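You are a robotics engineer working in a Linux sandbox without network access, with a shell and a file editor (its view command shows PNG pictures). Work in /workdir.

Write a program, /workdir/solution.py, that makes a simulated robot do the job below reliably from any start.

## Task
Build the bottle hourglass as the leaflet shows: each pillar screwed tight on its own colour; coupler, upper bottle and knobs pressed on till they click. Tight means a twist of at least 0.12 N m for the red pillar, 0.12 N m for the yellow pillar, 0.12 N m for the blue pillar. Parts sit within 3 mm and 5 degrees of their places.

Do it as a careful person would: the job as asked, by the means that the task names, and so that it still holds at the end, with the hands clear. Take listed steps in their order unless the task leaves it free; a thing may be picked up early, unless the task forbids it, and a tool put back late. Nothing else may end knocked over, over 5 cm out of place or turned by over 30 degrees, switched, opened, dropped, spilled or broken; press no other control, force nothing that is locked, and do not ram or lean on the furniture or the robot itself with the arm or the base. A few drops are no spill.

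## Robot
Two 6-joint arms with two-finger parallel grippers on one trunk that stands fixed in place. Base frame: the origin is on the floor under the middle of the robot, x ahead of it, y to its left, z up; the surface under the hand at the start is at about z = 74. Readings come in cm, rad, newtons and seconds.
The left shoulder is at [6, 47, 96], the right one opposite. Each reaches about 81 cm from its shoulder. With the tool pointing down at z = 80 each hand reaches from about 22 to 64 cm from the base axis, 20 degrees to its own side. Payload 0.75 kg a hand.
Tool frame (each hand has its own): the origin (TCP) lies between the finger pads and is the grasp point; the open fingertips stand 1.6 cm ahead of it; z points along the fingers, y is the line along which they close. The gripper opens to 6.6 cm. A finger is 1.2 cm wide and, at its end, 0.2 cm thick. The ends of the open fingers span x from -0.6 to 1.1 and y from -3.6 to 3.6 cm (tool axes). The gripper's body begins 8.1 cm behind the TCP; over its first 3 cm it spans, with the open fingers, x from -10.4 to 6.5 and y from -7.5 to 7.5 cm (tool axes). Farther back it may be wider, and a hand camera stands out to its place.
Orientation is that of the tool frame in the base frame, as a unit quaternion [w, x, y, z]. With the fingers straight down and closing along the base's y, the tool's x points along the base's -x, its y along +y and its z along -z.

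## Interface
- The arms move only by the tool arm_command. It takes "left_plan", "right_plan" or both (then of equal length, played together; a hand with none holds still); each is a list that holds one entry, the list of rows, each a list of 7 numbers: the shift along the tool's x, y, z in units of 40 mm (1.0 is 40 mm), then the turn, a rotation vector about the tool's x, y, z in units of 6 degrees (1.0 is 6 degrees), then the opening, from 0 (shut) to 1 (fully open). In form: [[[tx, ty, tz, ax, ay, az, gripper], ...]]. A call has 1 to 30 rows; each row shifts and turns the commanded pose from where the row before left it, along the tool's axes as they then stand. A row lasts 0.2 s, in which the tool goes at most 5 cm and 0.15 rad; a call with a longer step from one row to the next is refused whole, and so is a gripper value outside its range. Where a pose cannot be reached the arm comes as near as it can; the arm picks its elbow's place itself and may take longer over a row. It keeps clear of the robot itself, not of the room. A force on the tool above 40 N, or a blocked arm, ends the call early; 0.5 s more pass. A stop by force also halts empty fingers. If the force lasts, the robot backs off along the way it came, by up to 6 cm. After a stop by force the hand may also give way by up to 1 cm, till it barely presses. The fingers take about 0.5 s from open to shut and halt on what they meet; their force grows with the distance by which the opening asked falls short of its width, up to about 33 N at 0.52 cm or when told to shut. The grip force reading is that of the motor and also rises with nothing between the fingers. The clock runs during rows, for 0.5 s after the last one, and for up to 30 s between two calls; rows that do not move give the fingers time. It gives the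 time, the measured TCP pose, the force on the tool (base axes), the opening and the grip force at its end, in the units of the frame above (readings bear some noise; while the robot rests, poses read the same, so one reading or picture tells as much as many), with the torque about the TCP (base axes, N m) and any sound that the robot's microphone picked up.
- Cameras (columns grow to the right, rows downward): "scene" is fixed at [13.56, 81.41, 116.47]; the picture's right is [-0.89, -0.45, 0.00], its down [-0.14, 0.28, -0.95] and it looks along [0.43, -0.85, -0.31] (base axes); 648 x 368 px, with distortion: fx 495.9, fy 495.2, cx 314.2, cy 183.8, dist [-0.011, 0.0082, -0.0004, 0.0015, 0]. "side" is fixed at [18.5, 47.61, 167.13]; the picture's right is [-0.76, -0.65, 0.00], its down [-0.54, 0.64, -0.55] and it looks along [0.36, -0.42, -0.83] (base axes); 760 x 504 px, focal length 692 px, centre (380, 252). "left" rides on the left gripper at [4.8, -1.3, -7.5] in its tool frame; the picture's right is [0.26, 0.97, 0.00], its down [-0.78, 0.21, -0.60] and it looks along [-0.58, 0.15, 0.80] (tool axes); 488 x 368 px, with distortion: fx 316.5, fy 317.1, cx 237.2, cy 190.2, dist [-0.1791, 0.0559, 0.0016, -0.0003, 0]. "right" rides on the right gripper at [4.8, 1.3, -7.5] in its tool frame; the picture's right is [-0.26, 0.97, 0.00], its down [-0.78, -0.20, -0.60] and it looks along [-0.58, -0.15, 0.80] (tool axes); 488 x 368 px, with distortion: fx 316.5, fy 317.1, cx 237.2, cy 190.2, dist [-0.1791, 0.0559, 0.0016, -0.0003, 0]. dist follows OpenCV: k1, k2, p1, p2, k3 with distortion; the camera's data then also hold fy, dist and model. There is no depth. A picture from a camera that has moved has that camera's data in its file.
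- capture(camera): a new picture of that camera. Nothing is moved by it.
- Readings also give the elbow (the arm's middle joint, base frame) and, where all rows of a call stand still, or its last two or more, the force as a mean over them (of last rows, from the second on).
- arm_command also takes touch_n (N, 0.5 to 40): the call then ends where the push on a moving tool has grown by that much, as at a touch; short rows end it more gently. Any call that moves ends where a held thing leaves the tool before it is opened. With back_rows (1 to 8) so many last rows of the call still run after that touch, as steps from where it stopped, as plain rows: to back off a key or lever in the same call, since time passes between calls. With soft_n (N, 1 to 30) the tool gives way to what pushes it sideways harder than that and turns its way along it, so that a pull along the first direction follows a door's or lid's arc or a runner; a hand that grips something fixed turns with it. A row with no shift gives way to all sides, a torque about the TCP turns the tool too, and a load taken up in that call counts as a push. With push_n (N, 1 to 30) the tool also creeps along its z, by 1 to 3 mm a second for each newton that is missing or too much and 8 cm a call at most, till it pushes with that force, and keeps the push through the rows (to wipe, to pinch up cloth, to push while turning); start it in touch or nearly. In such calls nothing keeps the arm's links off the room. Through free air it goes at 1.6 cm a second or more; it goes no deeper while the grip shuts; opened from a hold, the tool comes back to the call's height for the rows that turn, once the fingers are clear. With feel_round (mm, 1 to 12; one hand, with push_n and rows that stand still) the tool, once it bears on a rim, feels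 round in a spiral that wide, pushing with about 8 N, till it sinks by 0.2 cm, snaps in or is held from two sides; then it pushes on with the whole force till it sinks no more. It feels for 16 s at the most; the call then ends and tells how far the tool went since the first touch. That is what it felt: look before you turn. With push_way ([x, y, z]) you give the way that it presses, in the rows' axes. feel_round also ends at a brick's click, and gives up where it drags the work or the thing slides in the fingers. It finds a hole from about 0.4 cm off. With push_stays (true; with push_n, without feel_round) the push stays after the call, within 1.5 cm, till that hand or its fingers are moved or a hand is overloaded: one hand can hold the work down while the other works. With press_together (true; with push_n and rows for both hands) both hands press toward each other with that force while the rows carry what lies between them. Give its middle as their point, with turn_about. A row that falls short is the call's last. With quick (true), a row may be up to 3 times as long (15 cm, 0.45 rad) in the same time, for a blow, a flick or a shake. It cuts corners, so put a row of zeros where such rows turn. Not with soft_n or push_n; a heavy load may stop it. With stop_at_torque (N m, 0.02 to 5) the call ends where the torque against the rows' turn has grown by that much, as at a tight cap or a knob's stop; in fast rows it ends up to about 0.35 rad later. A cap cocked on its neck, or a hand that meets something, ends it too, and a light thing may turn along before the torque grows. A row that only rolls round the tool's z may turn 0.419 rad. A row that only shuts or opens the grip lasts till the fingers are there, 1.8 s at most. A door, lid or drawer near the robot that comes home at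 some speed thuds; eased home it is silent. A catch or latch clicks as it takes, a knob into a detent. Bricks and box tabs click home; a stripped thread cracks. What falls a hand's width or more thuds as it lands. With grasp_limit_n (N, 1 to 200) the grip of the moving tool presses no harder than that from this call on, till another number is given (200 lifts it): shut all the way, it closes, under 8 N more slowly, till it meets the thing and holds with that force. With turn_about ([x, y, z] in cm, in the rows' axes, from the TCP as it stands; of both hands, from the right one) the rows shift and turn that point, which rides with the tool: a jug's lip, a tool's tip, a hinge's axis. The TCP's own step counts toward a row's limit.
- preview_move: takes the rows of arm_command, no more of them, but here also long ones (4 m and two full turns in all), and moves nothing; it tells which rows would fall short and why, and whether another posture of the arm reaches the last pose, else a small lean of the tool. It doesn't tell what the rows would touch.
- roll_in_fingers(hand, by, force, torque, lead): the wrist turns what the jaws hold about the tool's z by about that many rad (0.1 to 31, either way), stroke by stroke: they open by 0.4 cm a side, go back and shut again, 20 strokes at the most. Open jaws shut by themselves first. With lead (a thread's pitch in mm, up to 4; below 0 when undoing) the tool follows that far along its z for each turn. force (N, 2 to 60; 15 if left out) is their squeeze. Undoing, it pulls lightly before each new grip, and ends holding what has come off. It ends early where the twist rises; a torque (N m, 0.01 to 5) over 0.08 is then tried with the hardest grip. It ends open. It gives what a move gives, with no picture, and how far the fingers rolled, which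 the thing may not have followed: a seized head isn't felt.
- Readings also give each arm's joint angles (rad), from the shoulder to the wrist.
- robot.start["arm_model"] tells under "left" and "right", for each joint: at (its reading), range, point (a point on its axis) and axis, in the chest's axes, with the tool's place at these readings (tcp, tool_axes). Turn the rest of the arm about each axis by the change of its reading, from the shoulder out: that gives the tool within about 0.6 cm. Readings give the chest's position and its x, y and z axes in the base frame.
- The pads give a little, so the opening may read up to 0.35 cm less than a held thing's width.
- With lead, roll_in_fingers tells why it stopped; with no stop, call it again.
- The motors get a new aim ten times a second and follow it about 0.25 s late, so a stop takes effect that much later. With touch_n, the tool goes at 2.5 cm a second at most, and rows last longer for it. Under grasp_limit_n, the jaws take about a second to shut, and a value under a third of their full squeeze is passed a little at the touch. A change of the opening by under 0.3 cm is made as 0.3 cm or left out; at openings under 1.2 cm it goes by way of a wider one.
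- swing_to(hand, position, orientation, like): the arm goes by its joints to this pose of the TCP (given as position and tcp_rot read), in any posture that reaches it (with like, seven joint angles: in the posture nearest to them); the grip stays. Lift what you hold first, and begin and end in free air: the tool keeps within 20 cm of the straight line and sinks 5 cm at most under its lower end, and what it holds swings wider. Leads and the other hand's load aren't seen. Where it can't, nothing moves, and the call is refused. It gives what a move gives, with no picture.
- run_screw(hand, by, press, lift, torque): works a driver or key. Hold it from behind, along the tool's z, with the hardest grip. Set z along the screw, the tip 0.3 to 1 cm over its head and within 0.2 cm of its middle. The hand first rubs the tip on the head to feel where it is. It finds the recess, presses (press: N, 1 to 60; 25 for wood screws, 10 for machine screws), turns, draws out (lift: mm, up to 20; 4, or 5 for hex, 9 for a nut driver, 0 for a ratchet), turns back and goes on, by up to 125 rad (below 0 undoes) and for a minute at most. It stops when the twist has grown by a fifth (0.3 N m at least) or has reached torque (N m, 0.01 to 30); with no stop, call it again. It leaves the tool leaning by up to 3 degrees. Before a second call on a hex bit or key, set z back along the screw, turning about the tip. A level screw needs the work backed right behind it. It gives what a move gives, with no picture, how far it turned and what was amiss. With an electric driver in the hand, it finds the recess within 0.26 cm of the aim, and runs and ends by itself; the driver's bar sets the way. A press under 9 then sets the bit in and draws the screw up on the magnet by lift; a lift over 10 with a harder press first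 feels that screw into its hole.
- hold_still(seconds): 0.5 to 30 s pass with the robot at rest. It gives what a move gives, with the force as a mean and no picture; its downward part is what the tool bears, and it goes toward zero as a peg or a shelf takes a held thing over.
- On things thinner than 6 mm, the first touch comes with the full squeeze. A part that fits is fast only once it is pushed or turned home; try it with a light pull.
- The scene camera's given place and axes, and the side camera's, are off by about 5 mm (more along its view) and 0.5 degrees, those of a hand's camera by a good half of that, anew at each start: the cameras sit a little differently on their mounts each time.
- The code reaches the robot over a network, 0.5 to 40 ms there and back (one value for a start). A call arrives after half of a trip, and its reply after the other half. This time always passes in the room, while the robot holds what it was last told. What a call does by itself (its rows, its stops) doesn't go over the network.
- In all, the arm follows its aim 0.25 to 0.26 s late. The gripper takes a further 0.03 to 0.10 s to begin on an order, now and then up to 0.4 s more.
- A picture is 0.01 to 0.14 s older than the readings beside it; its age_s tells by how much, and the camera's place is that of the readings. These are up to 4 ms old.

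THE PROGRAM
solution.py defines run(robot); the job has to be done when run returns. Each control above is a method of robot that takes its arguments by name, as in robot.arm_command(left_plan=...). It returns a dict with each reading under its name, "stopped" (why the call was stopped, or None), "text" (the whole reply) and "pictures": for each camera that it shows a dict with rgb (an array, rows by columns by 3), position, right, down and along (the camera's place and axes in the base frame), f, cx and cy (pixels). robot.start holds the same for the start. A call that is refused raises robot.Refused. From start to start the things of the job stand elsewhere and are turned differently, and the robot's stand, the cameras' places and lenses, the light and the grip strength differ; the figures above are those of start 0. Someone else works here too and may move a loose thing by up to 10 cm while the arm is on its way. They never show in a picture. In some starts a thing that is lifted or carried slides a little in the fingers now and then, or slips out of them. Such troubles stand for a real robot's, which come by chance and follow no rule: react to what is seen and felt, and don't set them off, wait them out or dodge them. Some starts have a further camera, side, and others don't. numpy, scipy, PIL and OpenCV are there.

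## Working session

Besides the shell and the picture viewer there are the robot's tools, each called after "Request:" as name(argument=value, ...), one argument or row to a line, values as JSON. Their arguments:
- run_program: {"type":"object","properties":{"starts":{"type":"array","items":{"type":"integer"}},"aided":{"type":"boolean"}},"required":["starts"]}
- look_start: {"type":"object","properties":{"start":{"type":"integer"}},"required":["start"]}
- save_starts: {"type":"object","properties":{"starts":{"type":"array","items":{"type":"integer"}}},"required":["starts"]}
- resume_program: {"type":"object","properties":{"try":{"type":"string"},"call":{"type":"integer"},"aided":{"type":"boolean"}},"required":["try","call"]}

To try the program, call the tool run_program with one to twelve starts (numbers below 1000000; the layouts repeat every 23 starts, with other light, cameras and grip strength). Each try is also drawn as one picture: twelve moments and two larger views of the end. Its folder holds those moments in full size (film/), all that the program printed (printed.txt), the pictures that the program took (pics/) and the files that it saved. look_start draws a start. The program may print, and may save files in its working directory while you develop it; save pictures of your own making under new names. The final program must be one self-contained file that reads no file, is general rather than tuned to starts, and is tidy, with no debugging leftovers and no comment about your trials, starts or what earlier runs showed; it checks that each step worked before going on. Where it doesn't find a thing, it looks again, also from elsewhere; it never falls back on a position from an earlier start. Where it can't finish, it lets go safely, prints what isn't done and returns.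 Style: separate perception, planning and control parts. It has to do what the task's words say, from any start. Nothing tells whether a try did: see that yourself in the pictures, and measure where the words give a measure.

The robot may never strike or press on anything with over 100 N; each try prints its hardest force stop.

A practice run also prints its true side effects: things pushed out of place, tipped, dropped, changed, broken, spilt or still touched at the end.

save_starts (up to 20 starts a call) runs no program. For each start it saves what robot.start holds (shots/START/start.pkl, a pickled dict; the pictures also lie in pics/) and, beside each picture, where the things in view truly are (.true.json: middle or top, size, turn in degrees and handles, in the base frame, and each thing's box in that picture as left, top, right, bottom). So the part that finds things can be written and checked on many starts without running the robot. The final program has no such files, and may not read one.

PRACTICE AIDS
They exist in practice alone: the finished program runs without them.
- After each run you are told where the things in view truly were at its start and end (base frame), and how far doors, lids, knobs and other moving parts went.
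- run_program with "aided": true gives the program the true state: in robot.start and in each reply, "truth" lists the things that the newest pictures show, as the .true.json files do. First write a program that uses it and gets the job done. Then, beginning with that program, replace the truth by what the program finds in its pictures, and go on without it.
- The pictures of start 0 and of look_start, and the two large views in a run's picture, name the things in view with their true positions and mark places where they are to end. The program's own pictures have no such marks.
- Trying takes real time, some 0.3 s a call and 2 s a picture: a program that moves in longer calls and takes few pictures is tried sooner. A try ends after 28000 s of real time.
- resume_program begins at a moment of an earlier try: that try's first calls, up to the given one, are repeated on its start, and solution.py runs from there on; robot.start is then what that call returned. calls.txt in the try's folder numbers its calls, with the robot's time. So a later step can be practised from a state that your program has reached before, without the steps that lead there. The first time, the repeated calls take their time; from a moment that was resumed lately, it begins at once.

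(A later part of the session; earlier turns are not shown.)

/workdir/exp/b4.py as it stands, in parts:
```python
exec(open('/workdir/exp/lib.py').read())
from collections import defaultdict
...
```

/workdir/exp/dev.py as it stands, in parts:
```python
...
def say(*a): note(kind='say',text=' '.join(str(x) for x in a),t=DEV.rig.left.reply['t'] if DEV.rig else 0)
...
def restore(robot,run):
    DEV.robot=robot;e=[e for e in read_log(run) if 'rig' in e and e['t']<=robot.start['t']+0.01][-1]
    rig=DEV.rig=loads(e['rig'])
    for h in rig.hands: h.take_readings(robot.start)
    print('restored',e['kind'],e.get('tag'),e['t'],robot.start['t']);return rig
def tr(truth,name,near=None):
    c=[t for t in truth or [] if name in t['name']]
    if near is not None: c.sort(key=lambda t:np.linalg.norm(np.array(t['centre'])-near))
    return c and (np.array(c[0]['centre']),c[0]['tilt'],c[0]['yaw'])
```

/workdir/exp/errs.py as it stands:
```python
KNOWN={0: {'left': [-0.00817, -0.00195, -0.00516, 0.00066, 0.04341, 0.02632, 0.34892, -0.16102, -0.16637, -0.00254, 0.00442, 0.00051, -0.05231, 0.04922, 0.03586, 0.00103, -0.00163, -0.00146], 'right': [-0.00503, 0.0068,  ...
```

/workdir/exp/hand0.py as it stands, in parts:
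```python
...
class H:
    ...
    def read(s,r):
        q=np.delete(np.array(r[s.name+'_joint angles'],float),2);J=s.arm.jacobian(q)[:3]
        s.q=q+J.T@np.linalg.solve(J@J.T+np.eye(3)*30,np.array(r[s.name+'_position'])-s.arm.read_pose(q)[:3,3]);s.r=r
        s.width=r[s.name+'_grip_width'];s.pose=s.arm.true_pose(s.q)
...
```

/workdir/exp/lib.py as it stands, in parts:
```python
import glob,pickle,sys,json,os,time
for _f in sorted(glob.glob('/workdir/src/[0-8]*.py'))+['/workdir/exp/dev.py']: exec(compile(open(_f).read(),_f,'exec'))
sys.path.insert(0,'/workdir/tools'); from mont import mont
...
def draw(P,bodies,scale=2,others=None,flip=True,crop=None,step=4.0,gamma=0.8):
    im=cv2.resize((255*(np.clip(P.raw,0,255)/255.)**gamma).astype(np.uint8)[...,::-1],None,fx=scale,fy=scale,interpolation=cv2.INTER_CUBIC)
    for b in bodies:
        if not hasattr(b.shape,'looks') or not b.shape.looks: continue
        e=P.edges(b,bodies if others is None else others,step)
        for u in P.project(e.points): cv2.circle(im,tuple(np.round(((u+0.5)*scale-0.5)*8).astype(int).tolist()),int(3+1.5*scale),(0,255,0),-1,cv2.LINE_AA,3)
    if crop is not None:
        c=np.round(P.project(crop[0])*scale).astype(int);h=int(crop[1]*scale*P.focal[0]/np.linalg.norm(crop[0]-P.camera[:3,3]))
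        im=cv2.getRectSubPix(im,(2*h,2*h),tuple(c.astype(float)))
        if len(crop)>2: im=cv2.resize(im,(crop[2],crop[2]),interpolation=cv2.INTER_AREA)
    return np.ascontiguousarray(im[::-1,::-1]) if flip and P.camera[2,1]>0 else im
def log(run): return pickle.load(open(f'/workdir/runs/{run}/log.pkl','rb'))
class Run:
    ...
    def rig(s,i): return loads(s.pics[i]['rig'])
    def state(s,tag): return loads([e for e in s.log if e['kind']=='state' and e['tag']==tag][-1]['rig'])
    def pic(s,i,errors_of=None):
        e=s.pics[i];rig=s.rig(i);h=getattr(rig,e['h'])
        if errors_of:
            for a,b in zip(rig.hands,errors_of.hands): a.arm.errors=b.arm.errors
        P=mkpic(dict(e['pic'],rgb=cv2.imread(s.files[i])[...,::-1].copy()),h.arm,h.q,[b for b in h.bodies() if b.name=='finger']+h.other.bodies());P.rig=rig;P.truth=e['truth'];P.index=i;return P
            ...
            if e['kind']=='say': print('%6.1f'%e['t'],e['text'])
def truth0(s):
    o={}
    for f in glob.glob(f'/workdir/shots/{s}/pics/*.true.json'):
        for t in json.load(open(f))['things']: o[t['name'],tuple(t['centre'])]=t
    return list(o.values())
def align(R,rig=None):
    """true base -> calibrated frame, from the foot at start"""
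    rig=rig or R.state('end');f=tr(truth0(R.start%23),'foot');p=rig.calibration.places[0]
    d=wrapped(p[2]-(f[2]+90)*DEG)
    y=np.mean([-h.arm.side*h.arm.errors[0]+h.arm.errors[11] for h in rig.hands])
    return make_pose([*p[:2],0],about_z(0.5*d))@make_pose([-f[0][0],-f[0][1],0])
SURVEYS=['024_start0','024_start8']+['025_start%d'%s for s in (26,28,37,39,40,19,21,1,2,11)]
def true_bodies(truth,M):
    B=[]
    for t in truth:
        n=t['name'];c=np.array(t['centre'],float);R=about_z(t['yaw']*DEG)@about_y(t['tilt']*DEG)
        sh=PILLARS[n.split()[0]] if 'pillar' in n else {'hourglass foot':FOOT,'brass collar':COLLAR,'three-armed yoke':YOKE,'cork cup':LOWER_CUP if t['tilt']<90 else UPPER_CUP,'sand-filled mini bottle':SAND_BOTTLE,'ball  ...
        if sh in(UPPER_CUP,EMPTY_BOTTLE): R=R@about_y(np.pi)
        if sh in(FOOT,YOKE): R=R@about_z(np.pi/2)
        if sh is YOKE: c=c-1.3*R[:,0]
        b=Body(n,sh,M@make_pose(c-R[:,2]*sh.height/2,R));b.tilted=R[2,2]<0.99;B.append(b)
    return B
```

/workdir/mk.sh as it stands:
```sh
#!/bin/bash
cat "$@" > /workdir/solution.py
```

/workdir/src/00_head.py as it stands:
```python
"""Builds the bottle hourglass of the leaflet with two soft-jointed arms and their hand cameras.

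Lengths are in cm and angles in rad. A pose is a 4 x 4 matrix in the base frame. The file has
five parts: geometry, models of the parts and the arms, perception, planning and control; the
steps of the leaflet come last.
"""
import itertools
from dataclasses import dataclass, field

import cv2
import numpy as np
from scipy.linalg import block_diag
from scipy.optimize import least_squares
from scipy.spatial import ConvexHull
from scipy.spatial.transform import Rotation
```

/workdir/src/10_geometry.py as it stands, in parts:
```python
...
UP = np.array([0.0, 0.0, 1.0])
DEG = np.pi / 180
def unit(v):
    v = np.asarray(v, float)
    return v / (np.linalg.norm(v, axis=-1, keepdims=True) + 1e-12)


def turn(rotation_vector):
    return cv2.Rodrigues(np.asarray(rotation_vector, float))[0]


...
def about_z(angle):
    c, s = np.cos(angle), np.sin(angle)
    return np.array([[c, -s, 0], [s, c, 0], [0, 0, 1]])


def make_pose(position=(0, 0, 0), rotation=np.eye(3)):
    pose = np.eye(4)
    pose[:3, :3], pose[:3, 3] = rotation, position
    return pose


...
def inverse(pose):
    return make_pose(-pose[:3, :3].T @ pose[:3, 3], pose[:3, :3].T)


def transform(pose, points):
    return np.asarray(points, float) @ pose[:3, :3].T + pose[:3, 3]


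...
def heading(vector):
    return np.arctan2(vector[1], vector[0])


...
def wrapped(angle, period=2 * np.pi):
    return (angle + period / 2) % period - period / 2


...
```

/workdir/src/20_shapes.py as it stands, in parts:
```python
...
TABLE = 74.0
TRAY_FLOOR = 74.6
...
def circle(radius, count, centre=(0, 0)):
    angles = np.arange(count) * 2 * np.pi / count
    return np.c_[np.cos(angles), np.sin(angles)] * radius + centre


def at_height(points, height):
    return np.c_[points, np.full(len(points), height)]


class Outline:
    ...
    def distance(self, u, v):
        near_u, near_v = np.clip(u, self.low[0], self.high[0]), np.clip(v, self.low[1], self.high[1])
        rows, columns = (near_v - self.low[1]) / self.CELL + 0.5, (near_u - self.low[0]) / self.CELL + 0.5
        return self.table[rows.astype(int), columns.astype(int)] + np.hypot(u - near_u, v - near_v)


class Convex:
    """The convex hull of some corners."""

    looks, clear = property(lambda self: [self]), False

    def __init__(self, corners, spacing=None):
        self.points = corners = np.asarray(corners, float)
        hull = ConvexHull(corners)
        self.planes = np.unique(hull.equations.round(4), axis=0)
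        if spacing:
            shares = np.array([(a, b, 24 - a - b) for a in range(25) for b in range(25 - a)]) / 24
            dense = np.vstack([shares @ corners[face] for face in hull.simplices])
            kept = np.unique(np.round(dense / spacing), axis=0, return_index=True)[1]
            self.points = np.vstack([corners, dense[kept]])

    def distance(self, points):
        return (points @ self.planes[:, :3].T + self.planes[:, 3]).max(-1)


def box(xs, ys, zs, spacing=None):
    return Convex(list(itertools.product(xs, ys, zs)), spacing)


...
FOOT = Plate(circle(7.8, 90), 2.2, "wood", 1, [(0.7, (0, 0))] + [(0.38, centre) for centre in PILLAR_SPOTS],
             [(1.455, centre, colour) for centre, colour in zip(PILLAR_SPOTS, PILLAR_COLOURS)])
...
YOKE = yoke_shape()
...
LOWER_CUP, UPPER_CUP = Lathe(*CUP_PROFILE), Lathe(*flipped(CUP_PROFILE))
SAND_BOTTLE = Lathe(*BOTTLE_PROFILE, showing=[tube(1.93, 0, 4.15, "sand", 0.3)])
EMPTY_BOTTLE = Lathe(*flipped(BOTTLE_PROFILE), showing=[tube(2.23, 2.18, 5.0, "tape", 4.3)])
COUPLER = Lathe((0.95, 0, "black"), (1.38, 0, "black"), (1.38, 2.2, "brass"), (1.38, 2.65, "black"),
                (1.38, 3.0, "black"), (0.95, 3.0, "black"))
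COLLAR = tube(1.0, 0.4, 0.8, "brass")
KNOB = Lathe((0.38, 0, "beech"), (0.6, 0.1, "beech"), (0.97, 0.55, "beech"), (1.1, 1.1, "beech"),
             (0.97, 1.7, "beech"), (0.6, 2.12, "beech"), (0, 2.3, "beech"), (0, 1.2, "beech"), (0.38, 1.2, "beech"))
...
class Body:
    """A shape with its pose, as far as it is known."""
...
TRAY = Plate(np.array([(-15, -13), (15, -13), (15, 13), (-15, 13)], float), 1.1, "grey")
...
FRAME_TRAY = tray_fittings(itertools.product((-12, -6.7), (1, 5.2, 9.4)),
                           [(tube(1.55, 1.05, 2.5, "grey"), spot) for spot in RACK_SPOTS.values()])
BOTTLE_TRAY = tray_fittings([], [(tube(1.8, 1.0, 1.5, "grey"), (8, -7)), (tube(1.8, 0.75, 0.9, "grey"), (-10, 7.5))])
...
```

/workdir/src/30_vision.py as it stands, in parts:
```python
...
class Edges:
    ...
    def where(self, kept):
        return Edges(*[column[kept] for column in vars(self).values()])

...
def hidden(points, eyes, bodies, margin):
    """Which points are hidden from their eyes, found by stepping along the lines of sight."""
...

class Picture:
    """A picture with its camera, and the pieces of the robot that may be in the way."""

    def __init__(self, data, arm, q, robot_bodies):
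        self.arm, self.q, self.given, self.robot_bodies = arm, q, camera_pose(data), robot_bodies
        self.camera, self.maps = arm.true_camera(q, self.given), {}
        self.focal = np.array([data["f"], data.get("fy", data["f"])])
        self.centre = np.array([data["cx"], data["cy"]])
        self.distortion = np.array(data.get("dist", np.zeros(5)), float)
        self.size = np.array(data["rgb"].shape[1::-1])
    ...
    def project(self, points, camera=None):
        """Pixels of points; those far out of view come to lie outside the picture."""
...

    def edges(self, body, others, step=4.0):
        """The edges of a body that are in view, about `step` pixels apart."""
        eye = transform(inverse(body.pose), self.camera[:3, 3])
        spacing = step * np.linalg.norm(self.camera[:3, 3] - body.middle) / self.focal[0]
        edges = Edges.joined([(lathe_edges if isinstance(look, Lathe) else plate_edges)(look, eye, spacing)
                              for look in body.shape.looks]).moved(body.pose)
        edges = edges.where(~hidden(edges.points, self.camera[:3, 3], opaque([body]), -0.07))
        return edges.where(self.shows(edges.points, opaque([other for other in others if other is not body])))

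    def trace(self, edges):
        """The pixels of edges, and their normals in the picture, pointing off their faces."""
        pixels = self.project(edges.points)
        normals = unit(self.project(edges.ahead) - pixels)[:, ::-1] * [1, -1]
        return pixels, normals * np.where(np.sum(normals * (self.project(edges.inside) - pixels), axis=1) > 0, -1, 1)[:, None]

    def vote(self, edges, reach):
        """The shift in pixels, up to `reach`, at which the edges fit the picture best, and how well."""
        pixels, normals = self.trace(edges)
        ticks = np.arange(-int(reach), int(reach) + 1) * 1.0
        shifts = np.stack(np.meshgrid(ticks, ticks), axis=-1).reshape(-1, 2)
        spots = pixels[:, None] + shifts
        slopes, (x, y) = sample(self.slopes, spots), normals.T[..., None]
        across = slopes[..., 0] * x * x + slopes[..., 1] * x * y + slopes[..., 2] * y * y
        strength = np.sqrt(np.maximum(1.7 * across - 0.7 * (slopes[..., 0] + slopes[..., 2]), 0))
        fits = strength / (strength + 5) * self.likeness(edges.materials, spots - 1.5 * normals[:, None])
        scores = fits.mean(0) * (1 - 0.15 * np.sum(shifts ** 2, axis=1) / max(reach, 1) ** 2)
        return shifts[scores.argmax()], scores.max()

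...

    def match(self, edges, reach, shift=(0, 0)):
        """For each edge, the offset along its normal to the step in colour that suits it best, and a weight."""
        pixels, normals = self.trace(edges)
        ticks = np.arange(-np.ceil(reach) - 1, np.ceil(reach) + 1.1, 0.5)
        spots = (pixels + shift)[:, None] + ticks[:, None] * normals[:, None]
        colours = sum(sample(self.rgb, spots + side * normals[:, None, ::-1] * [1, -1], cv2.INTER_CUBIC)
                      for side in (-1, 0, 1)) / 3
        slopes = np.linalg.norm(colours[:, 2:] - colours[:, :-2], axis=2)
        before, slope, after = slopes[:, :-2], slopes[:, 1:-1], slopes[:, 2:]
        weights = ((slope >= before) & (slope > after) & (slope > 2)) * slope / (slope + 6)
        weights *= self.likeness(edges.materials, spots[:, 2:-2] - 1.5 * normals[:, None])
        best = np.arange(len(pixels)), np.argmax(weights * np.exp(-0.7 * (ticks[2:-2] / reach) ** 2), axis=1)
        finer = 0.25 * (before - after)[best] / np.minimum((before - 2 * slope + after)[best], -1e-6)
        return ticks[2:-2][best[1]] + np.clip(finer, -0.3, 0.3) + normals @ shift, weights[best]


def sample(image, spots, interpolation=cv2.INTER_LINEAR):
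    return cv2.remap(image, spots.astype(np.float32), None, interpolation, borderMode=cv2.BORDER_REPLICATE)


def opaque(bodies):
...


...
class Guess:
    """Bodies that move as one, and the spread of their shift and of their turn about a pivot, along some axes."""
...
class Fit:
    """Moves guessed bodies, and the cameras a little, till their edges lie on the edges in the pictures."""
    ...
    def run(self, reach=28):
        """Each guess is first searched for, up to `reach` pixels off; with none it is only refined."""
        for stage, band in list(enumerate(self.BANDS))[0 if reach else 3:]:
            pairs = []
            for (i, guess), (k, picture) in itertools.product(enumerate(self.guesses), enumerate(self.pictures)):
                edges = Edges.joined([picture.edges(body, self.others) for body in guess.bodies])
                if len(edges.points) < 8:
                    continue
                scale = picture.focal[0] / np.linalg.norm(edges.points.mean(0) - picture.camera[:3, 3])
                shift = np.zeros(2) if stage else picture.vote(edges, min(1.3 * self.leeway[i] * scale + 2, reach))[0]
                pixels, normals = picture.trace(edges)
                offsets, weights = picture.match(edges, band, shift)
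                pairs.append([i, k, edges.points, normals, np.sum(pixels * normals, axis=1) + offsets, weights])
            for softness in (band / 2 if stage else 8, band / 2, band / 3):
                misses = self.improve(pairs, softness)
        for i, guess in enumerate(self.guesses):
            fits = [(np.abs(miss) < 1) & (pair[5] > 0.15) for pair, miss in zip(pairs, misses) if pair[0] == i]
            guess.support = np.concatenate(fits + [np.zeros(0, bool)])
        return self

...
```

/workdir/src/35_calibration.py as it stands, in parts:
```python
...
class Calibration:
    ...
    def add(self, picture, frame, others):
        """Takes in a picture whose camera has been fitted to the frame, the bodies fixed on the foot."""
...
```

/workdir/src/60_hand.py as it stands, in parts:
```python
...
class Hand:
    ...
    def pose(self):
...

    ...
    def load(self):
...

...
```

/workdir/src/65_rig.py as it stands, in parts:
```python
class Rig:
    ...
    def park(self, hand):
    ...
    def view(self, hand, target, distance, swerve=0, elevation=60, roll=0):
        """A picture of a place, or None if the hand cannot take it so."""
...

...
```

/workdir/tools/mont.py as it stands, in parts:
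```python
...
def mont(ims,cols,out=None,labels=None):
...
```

View /workdir/v/a.png

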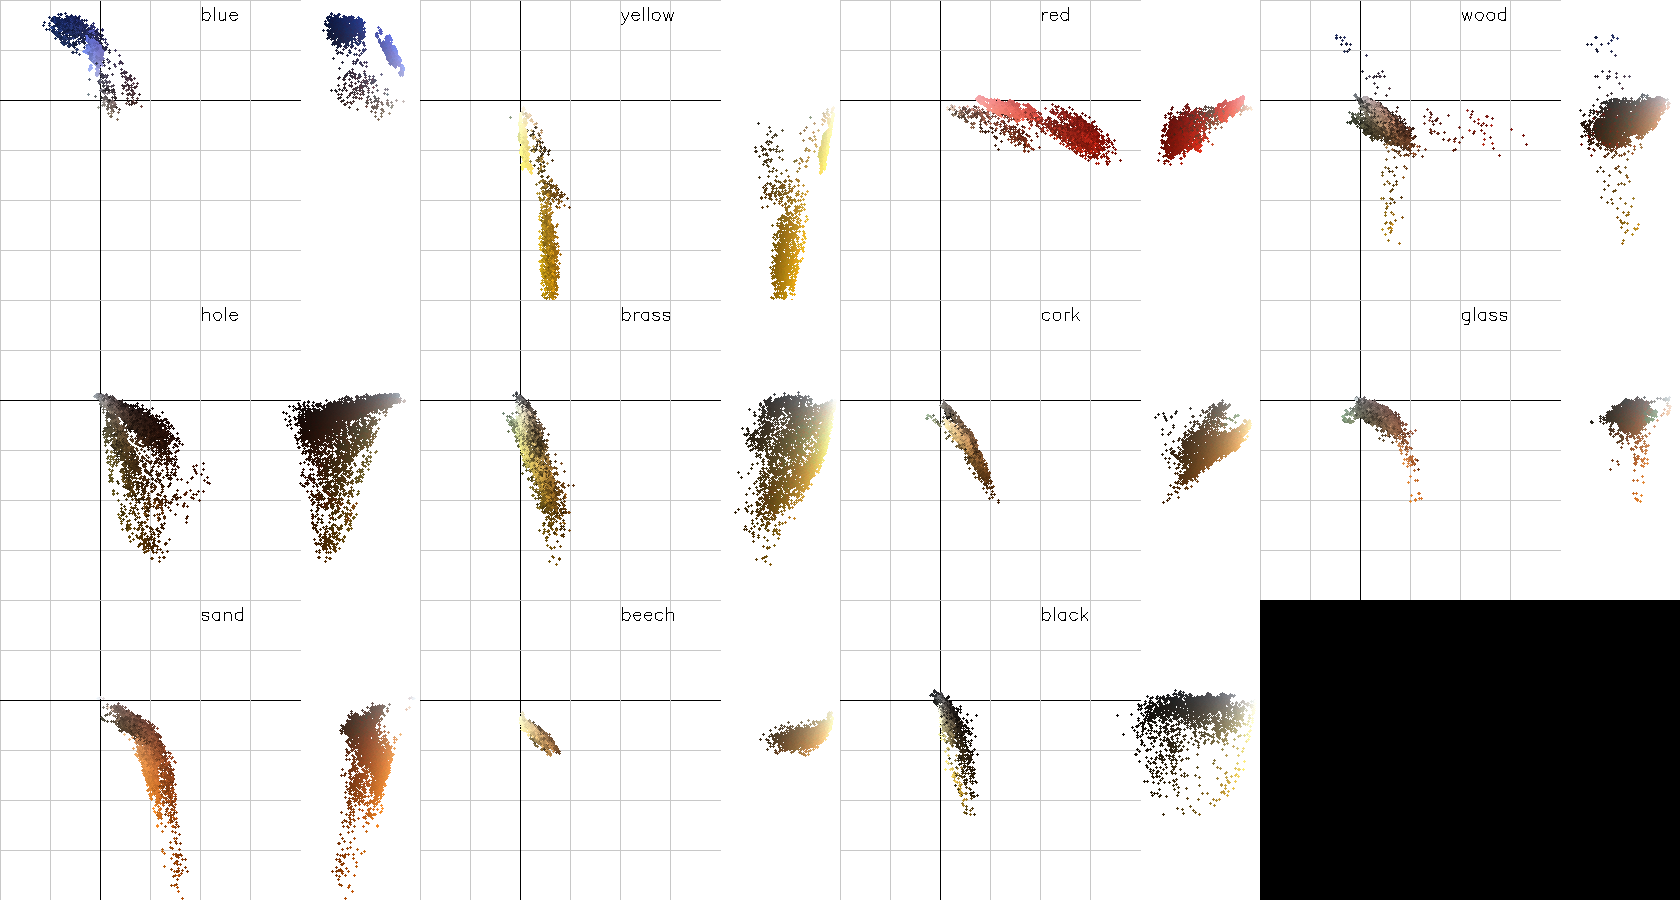

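```bash
cd /workdir && cat > src/28_colours.py <<'EOF'


# Each material's colours, from pale to deep, as log(red / green) and log(blue / green), and their scatter.
COLOURS = {"red": ((0.5, -0.05), (1.6, -0.45), 0.18), "yellow": ((0.04, -0.35), (0.33, -1.95), 0.14),
           "blue": ((-0.03, 0.3), (-0.35, 0.8), 0.16), "wood": ((0.14, -0.1), (0.55, -0.5), 0.11),
           "brass": ((0.03, -0.22), (0.35, -1.4), 0.11), "cork": ((0.21, -0.33), (0.48, -0.85), 0.09),
           "sand": ((0.38, -0.35), (0.75, -1.7), 0.14), "beech": ((0.11, -0.28), (0.33, -0.5), 0.08),
           "black": ((0.0, 0.0), (0.06, -0.1), 0.1), "grey": ((0.0, 0.02), (0.04, -0.04), 0.08),
           "tape": ((0.05, -0.07), (0.17, -0.24), 0.07)}
DULL = ("wood", "black", "glass")
EOF
python3 - <<'EOF'
p='/workdir/src/30_vision.py';s=open(p).read()
s=s.replace('''class Picture:
''','''def colour_likeness(rgb, material):
    """How like a material each pixel's colour is, from 0 to 255."""
    pale, deep, scatter = COLOURS[material]
    red, green, blue = cv2.split(np.log(rgb + 8))
    u, v, (du, dv) = red - green - pale[0], blue - green - pale[1], np.subtract(deep, pale).tolist()
    share = np.clip((u * du + v * dv) / (du * du + dv * dv), 0, 1)
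    return (255 * np.exp(((u - share * du) ** 2 + (v - share * dv) ** 2) / (-2 * scatter ** 2))).astype(np.uint8)


class Picture:
''')
a=s.index('    def vote(self');b=s.index('    def match(self')
s=s[:a]+'''    def fits(self, edges, normals, spots):
        """How well each edge, with its normal, suits the picture at each of a row of pixels."""
        slopes, (x, y) = sample(self.slopes, spots), normals.T[..., None].astype(np.float32)
        across = slopes[..., 0] * (1.7 * x * x - 0.7) + slopes[..., 1] * (1.7 * x * y) + slopes[..., 2] * (1.7 * y * y - 0.7)
        strength = np.sqrt(np.maximum(across, 0))
        return strength / (strength + 5) * self.likeness(edges.materials, spots - 1.5 * normals[:, None])

    def vote(self, edges, reach):
        """The shift in pixels, up to `reach`, at which the edges fit the picture best."""
        pixels, normals = self.trace(edges)
        ticks = np.arange(-int(reach), int(reach) + 1) * 1.0
        shifts = np.stack(np.meshgrid(ticks, ticks), axis=-1).reshape(-1, 2)
        scores = self.fits(edges, normals, pixels[:, None] + shifts).mean(0)
        return shifts[np.argmax(scores * (1 - 0.15 * np.sum(shifts ** 2, axis=1) / max(reach, 1) ** 2))]

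    def likeness(self, materials, spots):
        """How well the colours at some pixels suit the materials, one material for each row of them."""
        found = np.ones(spots.shape[:2], np.float32)
        for material in set(materials) & set(COLOURS):
            found[materials == material] = 0.2 + 0.8 / 255 * sample(self.map(material), spots[materials == material])
        return found

    def map(self, material):
        if material not in self.maps:
            self.maps[material] = colour_likeness(self.rgb, material)
        return self.maps[material]

    def free_view(self):
        """A mask of the pixels that the camera's own fingers leave free."""
        if "free" not in self.maps:
            mask = self.maps["free"] = np.pad(np.ones(self.size[::-1] - 8, np.uint8), 4)
            for body in self.robot_bodies:
                points = transform(body.pose, body.shape.points)
                if body.name == "finger" and np.linalg.norm(body.pose[:3, 3] - self.camera[:3, 3]) < 12:
                    cv2.fillConvexPoly(mask, cv2.convexHull(self.project(points).astype(np.int32)), 0)
        return self.maps["free"]

'''+s[b:]
s=s.replace("reach))[0]\n","reach))\n")
open(p,'w').write(s)
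p='/workdir/src/20_shapes.py';s=open(p).read()
s=s.replace('''    looks, clear = property(lambda self: [self]), False

    def __init__(self, corners, spacing=None):
        self.points = corners = np.asarray(corners, float)
''','''    def __init__(self, corners, spacing=None):
        self.points = corners = np.asarray(corners, float)
        self.looks, self.clear = [self], False
''')
open(p,'w').write(s)
p='/workdir/exp/lib.py';s=open(p).read()
s=s.replace("if sh in(UPPER_CUP,EMPTY_BOTTLE): R","if sh is UPPER_CUP: R").replace("if not hasattr(b.shape,'looks') or not b.shape.looks: continue","if isinstance(b.shape,Convex): continue")
open(p,'w').write(s)
EOF
cat > src/40_survey.py <<'EOF'


def resting(shape, rotation, spot, floor):
    """The pose of a shape that rests on a floor with its middle over a spot."""
    middle = rotation[:, 2] * shape.height / 2
    return make_pose([spot[0] - middle[0], spot[1] - middle[1], floor - (shape.points @ rotation[2]).min()], rotation)


def floor_under(spot, things):
    on_tray = any(np.all(np.abs(transform(inverse(body.pose), [*spot[:2], TABLE])[:2]) < TRAY.corners[2])
                  for body in things if body.name == "tray floor")
    return TRAY_FLOOR if on_tray else TABLE


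def nearest_pictures(pictures, points, count):
    """The pictures that show some of the points, the fullest and nearest first."""
    def worth(picture):
        share = sample(picture.free_view(), picture.project(points)[None], cv2.INTER_NEAREST).mean()
        return share / np.linalg.norm(picture.camera[:3, 3] - points.mean(0)) ** 2

    return [picture for picture in sorted(pictures, key=worth, reverse=True)[:count] if worth(picture) > 0]


def sweep(pictures, shape, rotations, area, step=0.25, tile=8.0):
    """Tries a resting shape all over an area; gives the best score, spot and rotation of each patch."""
    ticks = np.arange(step / 2, tile, step) - tile / 2
    shifts = np.stack(np.meshgrid(ticks, ticks), axis=-1).reshape(-1, 2)
    found = []
    for centre in itertools.product(*[np.arange(low + tile / 2, high + tile / 2, tile) for low, high in area]):
        corners = at_height(centre + circle(max(tile / 2, shape.radius), 8), TRAY_FLOOR + shape.height / 2)
        chosen = nearest_pictures(pictures, corners, 3)
        scores = np.zeros((len(rotations), len(shifts)))
        for score, rotation in zip(scores, rotations):
            body, counts = Body("trial", shape, resting(shape, rotation, centre, TABLE + 0.3 * (shape is not TRAY))), 20
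            for picture in chosen:
                edges = picture.outline(body, 5)
                edges = edges.where(np.linspace(0, len(edges.points) - 1, 40).astype(int))
                pixels, normals = picture.trace(edges)
                slopes = picture.project(edges.points + np.eye(2, 3)[:, None]) - pixels
                spots = pixels[:, None] + shifts @ slopes.transpose(1, 0, 2)
                free = sample(picture.free_view(), spots, cv2.INTER_NEAREST)
                score += np.sum(picture.fits(edges, normals, spots) * free, axis=0)
                counts = counts + free.sum(0)
            score /= counts
        best = scores.max(0).reshape(len(ticks), -1).astype(np.float32)
        for k in np.flatnonzero((best == cv2.dilate(best, np.ones((7, 7)))) & (best > 0.15)):
            found.append((best.flat[k], centre + shifts[k], rotations[scores[:, k].argmax()]))
    return sorted(found, key=lambda trial: -trial[0])


def settle(pictures, body, things, spread=0.4):
    """Fits a resting body to the pictures that show it best; gives the share of its edges that they bear out."""
    chosen = nearest_pictures(pictures, transform(body.pose, body.shape.points[::3]), 4)
    guess = Guess([body], np.array([spread, spread, 0.03, 0.3 * DEG, 0.3 * DEG, 4 * DEG]))
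    Fit([copy.copy(picture) for picture in chosen], [guess], things).run(reach=8)
    return guess.support.sum() / (len(guess.support) + 6)


def overlaps(body, things):
    """Whether a body sinks into any of the things."""
    return any(np.min(b.shape.distance(transform(inverse(b.pose) @ a.pose, a.shape.points))) < -0.35
               or np.linalg.norm(a.pose[:3, 3] - b.pose[:3, 3]) < 0.8 and a.shape is b.shape
               for other in things for a, b in ((body, other), (other, body)))


def find(pictures, shape, rotations, area, things, count=1):
    """The likeliest resting bodies of a shape that are not among the things, each with its support."""
    found = []
    for _, spot, rotation in sweep(pictures, shape, rotations, area):
        body = Body("", shape, resting(shape, rotation, spot, floor_under(spot, things)))
        if len(found) < count + 3 and not overlaps(body, things + [other for _, other in found]):
            found.append((settle(pictures, body, things), body))
    return sorted(found, key=lambda pair: -pair[0])
EOF
python3 - <<'EOF'
p='/workdir/src/30_vision.py';s=open(p).read()
s=s.replace('''    def edges(self, body, others, step=4.0):
        """The edges of a body that are in view, about `step` pixels apart."""
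''','''    def outline(self, body, step):
        """The edges that a body turns to the camera, about `step` pixels apart."""
''').replace('''        edges = edges.where(~hidden(edges.points, self.camera[:3, 3], opaque([body]), -0.07))
        return edges''','''        return edges.where(~hidden(edges.points, self.camera[:3, 3], opaque([body]), -0.07))

    def edges(self, body, others, step=4.0):
        """The edges of a body that are in view."""
        edges = self.outline(body, step)
        return edges''')
open(p,'w').write(s)
EOF
sed -i 's/^import itertools/import copy\nimport itertools/' src/00_head.py
cat > exp/b5.py <<'EOF'
exec(open('/workdir/exp/lib.py').read())
for n in SURVEYS[:int(sys.argv[1])]:
    R=Run(n);rig=R.state('end');M=align(R);B=true_bodies(truth0(R.start%23),M);Ps=[R.pic(i,rig) for i in (0,3,7,8,9,10,11,14,18,19,20,21)];o=[]
    things=[rig.foot];print(n)
    for fit,area in ((FRAME_TRAY,((46,62),(8,32))),(BOTTLE_TRAY,((46,62),(-40,-16)))):
        t=time.time();c=sweep(Ps,TRAY,[about_z(a*DEG) for a in range(-15,16,3)],area,0.5,8)
        tray=Body('tray',TRAY,resting(TRAY,c[0][2],c[0][1],TABLE))
        for k in range(2):
            fs=[Body('tray floor' if i==0 else 'tray',s,tray.pose@make_pose(p)) for i,(s,p) in enumerate(fit)];sup=settle(Ps,tray,things+fs[1:2])
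        fs=[Body('tray floor' if i==0 else 'tray',s,tray.pose@make_pose(p)) for i,(s,p) in enumerate(fit)]
        print('  tray',np.round([x[0] for x in c[:4]],2),tray.pose[:2,3],'%.1f'%(heading(tray.pose[:,0])/DEG),'%.2f %.1fs'%(sup,time.time()-t),(transform(inverse(tray.pose),[b for b in B if 'red' in b.name][0].pose[:3,3]) if fit is FRAME_TRAY else ''));things+=fs
    things+=[b for b in B if 'pillar' in b.name]
    L,Rr=((30,72),(2,50)),((30,72),(-50,-2));E=[np.eye(3)]
    for nm,sh,rots,area,cnt in (('yoke',YOKE,[about_z(a*DEG) for a in range(0,120,8)],((40,64),(4,28)),1),('sand',SAND_BOTTLE,E,Rr,1),('up',UPPER_CUP,E,Rr,1),('low',LOWER_CUP,E,Rr,1),('empty',EMPTY_BOTTLE,E,Rr,1),('coup',COUPLER,E,Rr,1),('knob',KNOB,E,L,3),('collar',COLLAR,E,L,3)):
        t=time.time();f=find(Ps,sh,rots,area,things,cnt)
        print('  ',nm,' '.join('%.2f%s'%(s,'(%.1f)'%d if (d:=min(np.linalg.norm(b.middle-x.middle) for x in B if x.shape is sh))<1.5 else '') for s,b in f),'%.1fs'%(time.time()-t),end=';');things+=[b for s,b in f[:cnt] if s>0.5]
    print()
EOF
python3 exp/b5.py 12
```

```text
024_start0
  tray [0.38 0.3  0.24 0.23] [55.71 24.89] 0.8 0.86 0.4s [ 9.21 -0.18  0.71]
  tray [0.38 0.35 0.24 0.22] [ 53.9  -26.78] 2.8 0.77 0.4s 
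   yoke 0.92(0.9) 0.91(0.9) 0.38 0.30 1.5s;   sand 0.73(0.2) 0.55 0.53 0.50 0.8s;   up 0.84(0.2) 0.81 0.43 0.6s;   low 0.85(0.1) 0.34 0.6s;   empty 0.79(0.3) 0.48 0.45 0.33 1.0s;   coup 0.69(0.5) 0.61 0.53 0.47 0.8s;   knob 0.79(0.2) 0.74(0.4) 0.73(0.1) 0.73 0.55 0.00 0.9s;   collar 0.86(0.3) 0.85(0.3) 0.85(0.3) 0.55 0.29 0.00 0.8s;
024_start8
  tray [0.51 0.35 0.28 0.25] [55.56 19.31] 0.4 0.73 0.4s [9.38 0.08 0.57]
  tray [0.41 0.32 0.32 0.26] [ 56.62 -32.89] -1.2 0.86 0.4s 
   yoke 0.94(0.9) 0.46 0.43 0.38 1.4s;   sand 0.72(0.2) 0.57 0.53 0.51 0.9s;   up 0.88(0.2) 0.75 0.48 0.43 0.8s;   low 0.80(0.2) 0.41 0.30 0.22 0.8s;   empty 0.78(0.3) 0.44 0.41 0.40 1.1s;   coup 0.58 0.56 0.56 0.56 0.9s;   knob 0.77(0.1) 0.74(0.2) 0.72(0.2) 0.72 0.59 0.50 1.1s;   collar 0.89(0.0) 0.84(0.2) 0.74(0.1) 0.60 0.40 0.00 0.8s;
025_start26
  tray [0.44 0.33 0.3  0.27] [56.28 23.53] -0.3 0.92 0.4s [ 9.23 -0.01  0.67]
  tray [0.44 0.43 0.3  0.26] [ 52.24 -28.71] -2.9 0.68 0.4s 
   yoke 0.93(0.9) 0.33 0.30 0.28 1.4s;   sand 0.72(0.2) 0.55 0.53 0.48 0.8s;   up 0.86(0.2) 0.79 0.35 0.6s;   low 0.78(0.1) 0.38 0.6s;   empty 0.76(0.2) 0.51 0.50 0.41 1.0s;   coup 0.69(0.2) 0.62 0.55 0.47 0.8s;   knob 0.91(0.1) 0.81(0.2) 0.79(0.1) 0.71 0.54 0.00 0.9s;   collar 0.94(0.1) 0.87(0.1) 0.81(0.1) 0.70 0.06 0.00 0.8s;
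025_start28
  tray [0.41 0.34 0.33 0.31] [55.92 24.09] 0.1 0.88 0.4s [9.04 0.07 0.71]
  tray [0.32 0.3  0.21 0.2 ] [ 53.52 -30.08] 10.6 0.82 0.4s 
   yoke 0.94(0.8) 0.41 0.36 0.36 1.5s;   sand 0.67(0.1) 0.53 0.51 0.48 1.0s;   up 0.85(0.1) 0.70 0.47 0.34 0.9s;   low 0.78(0.1) 0.35 0.26 0.24 0.9s;   empty 0.71(0.1) 0.50 0.46 0.38 1.1s;   coup 0.67(0.1) 0.55 0.53 0.48 0.9s;   knob 0.84(0.1) 0.81(0.1) 0.77(0.1) 0.67 0.59 0.52 1.0s;   collar 0.86(0.1) 0.86(0.1) 0.77(0.1) 0.25 0.00 0.00 0.7s;
025_start37
  tray [0.36 0.3  0.27 0.25] [55.36 23.23] 2.3 0.89 0.4s [ 9.24 -0.    0.64]
  tray [0.46 0.41 0.35 0.29] [ 51.67 -28.68] -5.4 0.94 0.4s 
   yoke 0.93(0.8) 0.31 0.30 0.29 1.5s;   sand 0.78(0.1) 0.57 0.57 0.45 0.8s;   up 0.85(0.1) 0.69 0.39 0.6s;   low 0.87(0.1) 0.35 0.28 0.22 0.8s;   empty 0.79(0.0) 0.46 0.38 0.37 1.0s;   coup 0.84(0.1) 0.64 0.57 0.53 0.8s;   knob 0.87(0.1) 0.86(0.1) 0.84 0.78(0.2) 0.71 0.60 1.0s;   collar 0.87(0.1) 0.80(0.1) 0.46 0.18 0.12 0.00(0.2) 0.8s;
025_start39
  tray [0.36 0.3  0.26 0.24] [55.29 23.04] -0.2 0.78 0.4s [9.16 0.14 0.68]
  tray [0.49 0.43 0.29 0.26] [ 55.52 -27.34] -3.3 0.84 0.5s 
   yoke 0.89(0.8) 0.30 0.29 0.25 1.6s;   sand 0.73(0.1) 0.59 0.58 0.40 1.0s;   up 0.89(0.1) 0.79 0.52(1.5) 0.37 0.8s;   low 0.83(0.1) 0.71 0.29 0.7s;   empty 0.78(0.2) 0.48 0.45 0.38 0.9s;   coup 0.63 0.57 0.53 0.46 0.8s;   knob 0.80 0.75(0.1) 0.73(0.1) 0.70(0.3) 0.51 0.00 1.0s;   collar 0.89(0.1) 0.83(0.2) 0.50 0.49 0.29 0.00(0.1) 0.8s;
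025_start40
  tray [0.4  0.34 0.33 0.28] [55.22 24.47] 0.6 0.84 0.4s [9.4  0.11 0.65]
  tray [0.39 0.3  0.3  0.28] [ 56.74 -24.27] 1.7 0.90 0.4s 
   yoke 0.82(0.8) 0.39 0.35(1.5) 0.30 1.6s;   sand 0.83(0.1) 0.56 0.55 0.48 0.9s;   up 0.91(0.1) 0.77 0.73(0.7) 0.38 0.8s;   low 0.83(0.1) 0.40 0.6s;   empty 0.75(0.2) 0.55 0.39 0.32 1.0s;   coup 0.74(0.1) 0.60 0.54 0.53 0.9s;   knob 0.81(0.1) 0.76(0.1) 0.74 0.65 0.62(0.3) 0.45 1.1s;   collar 0.85(0.2) 0.84(0.2) 0.42 0.36 0.00(0.0) 0.00 0.9s;
025_start19
  tray [0.42 0.37 0.28 0.2 ] [52.35 18.35] -5.2 0.84 0.4s [ 9.38 -0.03  0.67]
  tray [0.46 0.45 0.36 0.23] [ 53.85 -34.13] -3.8 0.77 0.4s 
   yoke 0.96(0.8) 0.52(1.2) 0.51(1.4) 0.50(1.2) 1.5s;   sand 0.81(0.1) 0.61 0.58 0.54 0.9s;   up 0.89(0.1) 0.79 0.63 0.53(1.1) 0.8s;   low 0.74 0.73(0.6) 0.52(0.7) 0.40 0.9s;   empty 0.81(0.2) 0.48 0.47 0.42 1.0s;   coup 0.77(0.0) 0.54 0.53 0.48 0.9s;   knob 0.87(0.1) 0.83(0.1) 0.83 0.79(0.1) 0.50 0.48 1.1s;   collar 0.93(0.1) 0.74(0.1) 0.61 0.51(0.3) 0.27 0.00 0.8s;
025_start21
  tray [0.42 0.33 0.31 0.3 ] [55.34 24.31] 0.3 0.84 0.4s [ 9.16 -0.02  0.72]
  tray [0.44 0.39 0.38 0.36] [ 55.14 -24.09] -6.3 0.87 0.4s 
   yoke 0.93(0.8) 0.52(0.9) 0.47 0.40 1.6s;   sand 0.80(0.1) 0.58 0.56 0.50 0.9s;   up 0.89(0.1) 0.68 0.6s;   low 0.69(0.3) 0.38 0.35 0.7s;   empty 0.75(0.2) 0.53 0.50 0.49 1.0s;   coup 0.76(0.0) 0.61 0.53 0.49 0.8s;   knob 0.86(0.2) 0.84(0.1) 0.79(0.1) 0.55 0.46 0.45 1.0s;   collar 0.87(0.1) 0.85(0.1) 0.80(0.2) 0.69 0.25 0.00 0.7s;
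025_start1
  tray [0.48 0.38 0.36 0.35] [55.56 23.65] -0.5 0.88 0.3s [9.23 0.06 0.72]
  tray [0.46 0.43 0.28 0.28] [ 53.75 -30.72] -13.7 0.73 0.4s 
   yoke 0.94(0.8) 0.49 0.42 0.34 1.3s;   sand 0.79(0.2) 0.54 0.52 0.50 0.9s;   up 0.85(0.2) 0.64 0.44 0.37(1.5) 0.9s;   low 0.85(0.3) 0.39 0.26 0.23 0.9s;   empty 0.49 0.48 0.39 0.37 1.2s;   coup 0.71(0.1) 0.59 0.55 0.53 1.0s;   knob 0.84(0.2) 0.83(0.1) 0.79(0.1) 0.56 0.55 0.45 1.2s;   collar 0.92(0.1) 0.90(0.1) 0.77(0.1) 0.40 0.25 0.00 0.8s;
025_start2
  tray [0.45 0.36 0.34 0.28] [55.28 17.25] 1.7 0.86 0.4s [9.01 0.35 0.62]
  tray [0.44 0.43 0.3  0.28] [ 50.39 -33.16] -4.8 0.93 0.4s 
   yoke 0.96(0.9) 0.46 0.42 0.41 1.6s;   sand 0.78(0.1) 0.58 0.47 0.42 1.0s;   up 0.85(0.2) 0.77 0.46 0.41 0.9s;   low 0.81(0.2) 0.42 0.41 0.19 0.9s;   empty 0.81(0.2) 0.50 0.44 0.37 1.1s;   coup 0.72(0.1) 0.64 0.58 0.56 0.9s;   knob 0.92(0.3) 0.89(0.2) 0.88(0.2) 0.85 0.68 0.66 1.2s;   collar 0.90(0.2) 0.88(0.3) 0.85(0.2) 0.18 0.00 0.00 0.9s;
025_start11
  tray [0.35 0.31 0.3  0.3 ] [55.83 24.15] 0.0 0.85 0.5s [ 9.45 -0.11  0.66]
  tray [0.33 0.33 0.24 0.2 ] [ 52.34 -29.76] -8.0 0.69 0.4s 
   yoke 0.94(0.8) 0.43(1.3) 0.41 0.38 1.8s;   sand 0.69(0.0) 0.55 0.47 0.45 1.2s;   up 0.83(0.2) 0.64 0.46 0.28(1.4) 1.0s;   low 0.78(0.1) 0.33 0.18 0.9s;   empty 0.67(0.1) 0.42 0.41 0.34 1.2s;   coup 0.62(0.1) 0.46 0.44 0.37 0.9s;   knob 0.85(0.1) 0.81 0.78(0.1) 0.72(0.2) 0.63 0.55 1.0s;   collar 0.92(0.1) 0.76(0.1) 0.56 0.54 0.53 0.21(0.2) 0.8s;
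```

```bash
cd /workdir && python3 - <<'EOF'
s=open('/workdir/exp/lib.py').read()
a=s.index('def true_bodies');tb=s[a:].replace("c=c-1.3*R[:,0]","c=c-1.72*R[:,0]")
open('/workdir/exp/lib.py','w').write(s[:a])
open('/workdir/exp/dev.py','a').write(tb+'''def truth0(s):
    import glob,json
    o={}
    for f in glob.glob(f'/workdir/shots/{s}/pics/*.true.json'):
        for t in json.load(open(f))['things']: o[t['name'],tuple(t['centre'])]=t
    return list(o.values())
def alignment(rig,start):
    f=tr(truth0(start%23),'foot');p=rig.calibration.places[0];d=wrapped(p[2]-(f[2]+90)*DEG)
    return make_pose([*p[:2],0],about_z(0.5*d))@make_pose([-f[0][0],-f[0][1],0])
''')
EOF
cat > exp/f2.py <<'EOF'
def run(robot):
    s=8 if robot.start['t']>40 else 0
    rig=restore(robot,'024_start%d'%s);B=true_bodies(truth0(s),alignment(rig,s));rig.unseen=[Body('low',box((18,100),(-80,80),(0,76)),np.eye(4))]
    rig.things=B+[Body('wall',box((67,72),(-45,38),(0,78.5)),np.eye(4))];done=set()
    for h in rig.hands:
        for b in B:
            if (b.middle[1]>3)!=(h is rig.left) or b.shape is FOOT or (b.shape,b.tilted) in done and not b.tilted: continue
            if s==8 and not b.tilted and b.shape not in(KNOB,EMPTY_BOTTLE,SAND_BOTTLE,LOWER_CUP): continue
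            if 'pillar' in b.name and 'blue' not in b.name: continue
            done.add((b.shape,b.tilted))
            for t in ([b.middle] if 'pillar' not in b.name else [b.middle+7*UP,b.middle-5*UP]):
                for v in ((0,15,0),(25,30,0),(-25,50,0),(0,75,0)):
                    try: P=rig.view(h,t,11,*v)
                    except Setback as e: print(e);continue
                    if P is not None: say(b.name,P.index,v)
        rig.park(h)
EOF
./mk.sh src/[0-8]* exp/dev.py exp/f2.py
```

```text
(no output)
```

Request:
resume_program(
  try="024_start0",
  call=47,
  aided=true,
)

```text
start 0: the program ran to its end; ended at 130 s after 84 calls; force stops 0; side effects: none; picture: runs/026_start0/film.png
truly, at the start (base frame, cm): hourglass foot middle [48.5, -2.0, 75.1], turned -175.0 degrees; brass collar middle [55.7, 34.2, 75.0], turned -33.0 degrees; brass collar middle [52.1, 29.6, 75.0], turned 156.0 degrees; brass collar middle [59.3, 28.3, 75.0], turned 40.0 degrees; three-armed yoke middle [51.6, 18.5, 76.0], turned 90.0 degrees; cork cup middle [56.2, -39.0, 75.7], turned 158.0 degrees; cork cup middle [44.2, -34.7, 75.7], turned -88.0 degrees; sand-filled mini bottle middle [58.0, -21.0, 79.1], turned -74.0 degrees; red pillar middle [65.0, 24.0, 86.0], turned -90.0 degrees; ball knob middle [60.5, 20.6, 75.7], turned -84.0 degrees; yellow pillar middle [65.0, 16.0, 86.0], turned -90.0 degrees; ball knob middle [39.0, 24.1, 75.1], turned 58.0 degrees; blue pillar middle [65.0, 32.0, 86.0], turned -90.0 degrees; ball knob middle [64.8, 38.4, 75.1], turned -118.0 degrees; neck coupler middle [64.7, -35.6, 76.1], turned -172.0 degrees; empty mini bottle middle [60.6, -29.7, 79.1], turned -83.0 degrees
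truly, at the end (base frame, cm): hourglass foot middle [48.5, -2.0, 75.1], turned -175.0 degrees; brass collar middle [55.7, 34.2, 75.0], turned -33.0 degrees; brass collar middle [52.1, 29.6, 75.0], turned 156.0 degrees; brass collar middle [59.3, 28.3, 75.0], turned 40.0 degrees; three-armed yoke middle [51.6, 18.5, 76.0], turned 90.0 degrees; cork cup middle [56.2, -39.0, 75.7], turned 158.0 degrees; cork cup middle [44.2, -34.7, 75.7], turned -88.0 degrees; sand-filled mini bottle middle [58.0, -21.0, 79.1], turned -74.0 degrees; red pillar middle [65.0, 24.0, 86.0], turned -90.0 degrees; ball knob middle [60.5, 20.6, 75.7], turned -84.0 degrees; yellow pillar middle [65.0, 16.0, 86.0], turned -90.0 degrees; ball knob middle [39.0, 24.1, 75.1], turned 58.0 degrees; blue pillar middle [65.0, 32.0, 86.0], turned -90.0 degrees; ball knob middle [64.8, 38.4, 75.1], turned -118.0 degrees; neck coupler middle [64.7, -35.6, 76.1], turned -172.0 degrees; empty mini bottle middle [60.6, -29.7, 79.1], turned -83.0 degrees
restored state end 38.1 38.1
```

Request:
resume_program(
  try="024_start8",
  call=48,
  aided=true,
)

```text
start 8: the program ran to its end; ended at 103 s after 54 calls; force stops 0; side effects: none; picture: runs/027_start8/film.png
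truly, at the start (base frame, cm): hourglass foot middle [53.0, -6.9, 75.1], turned 155.0 degrees; brass collar middle [59.7, 26.9, 75.0], turned -16.0 degrees; brass collar middle [39.2, 19.7, 74.4], turned 71.0 degrees; brass collar middle [42.1, 8.1, 75.0], turned 2.0 degrees; three-armed yoke middle [51.6, 13.5, 76.0], turned 90.0 degrees; cork cup middle [43.8, -31.7, 75.7], turned -101.0 degrees; cork cup middle [46.8, -39.8, 75.7], turned -91.0 degrees; sand-filled mini bottle middle [54.5, -40.7, 79.1], turned 132.0 degrees; red pillar middle [65.0, 19.0, 86.0], turned -90.0 degrees; ball knob middle [61.0, 38.9, 75.0], turned -150.0 degrees; yellow pillar middle [65.0, 11.0, 86.0], turned -90.0 degrees; ball knob middle [66.8, 38.2, 75.0], turned 43.0 degrees; blue pillar middle [65.0, 27.0, 86.0], turned -90.0 degrees; ball knob middle [55.3, 28.8, 75.7], turned -12.0 degrees; neck coupler middle [36.7, -43.8, 75.4], turned -94.0 degrees; empty mini bottle middle [57.0, -26.7, 79.1], turned 59.0 degrees
truly, at the end (base frame, cm): hourglass foot middle [53.0, -6.9, 75.1], turned 155.0 degrees; brass collar middle [59.7, 26.9, 75.0], turned -16.0 degrees; brass collar middle [39.2, 19.7, 74.4], turned 71.0 degrees; brass collar middle [42.1, 8.1, 75.0], turned 2.0 degrees; three-armed yoke middle [51.6, 13.5, 76.0], turned 90.0 degrees; cork cup middle [43.8, -31.7, 75.7], turned -101.0 degrees; cork cup middle [46.8, -39.8, 75.7], turned -91.0 degrees; sand-filled mini bottle middle [54.5, -40.7, 79.1], turned 132.0 degrees; red pillar middle [65.0, 19.0, 86.0], turned -90.0 degrees; ball knob middle [61.0, 38.9, 75.0], turned -150.0 degrees; yellow pillar middle [65.0, 11.0, 86.0], turned -90.0 degrees; ball knob middle [66.8, 38.2, 75.0], turned 43.0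 degrees; blue pillar middle [65.0, 27.0, 86.0], turned -90.0 degrees; ball knob middle [55.3, 28.8, 75.7], turned -12.0 degrees; neck coupler middle [36.7, -43.8, 75.4], turned -94.0 degrees; empty mini bottle middle [57.0, -26.7, 79.1], turned 59.0 degrees
restored state end 41.4 41.4
```

```bash
cd /workdir
cat > exp/b6.py <<'EOF'
exec(open('/workdir/exp/lib.py').read())
def closeups(n):
    R=Run(n);out=[]
    for e in R.log:
        if e['kind']!='say': continue
        nm,i=e['text'].split(' (')[0].rsplit(' ',1);P=R.pic(int(i))
        aim=P.camera[:3,:3]@turn([9*DEG,0,0])[:,2]
        c=[b for b in P.rig.things if b.name==nm];b=max(c,key=lambda b:unit(b.middle-P.camera[:3,3])@aim);out.append((P,b))
    return out
if __name__=='__main__' and len(sys.argv)>1:
    ims=[];lab=[]
    for n in sys.argv[1].split(','):
      for P,b in closeups(n):
        if any(k in b.name for k in sys.argv[2:]):
            ims.append(draw(P,[],4,crop=(b.middle,0.68*max(b.shape.height,2*b.shape.radius),390),gamma=0.7));lab.append('%d %.0f'%(P.index,np.linalg.norm(P.camera[:3,3]-b.middle)))
    mont(ims,4,'v/a.png',lab)
EOF
python3 exp/b6.py 027_start8 knob coupler
```

```text
(no output)
```

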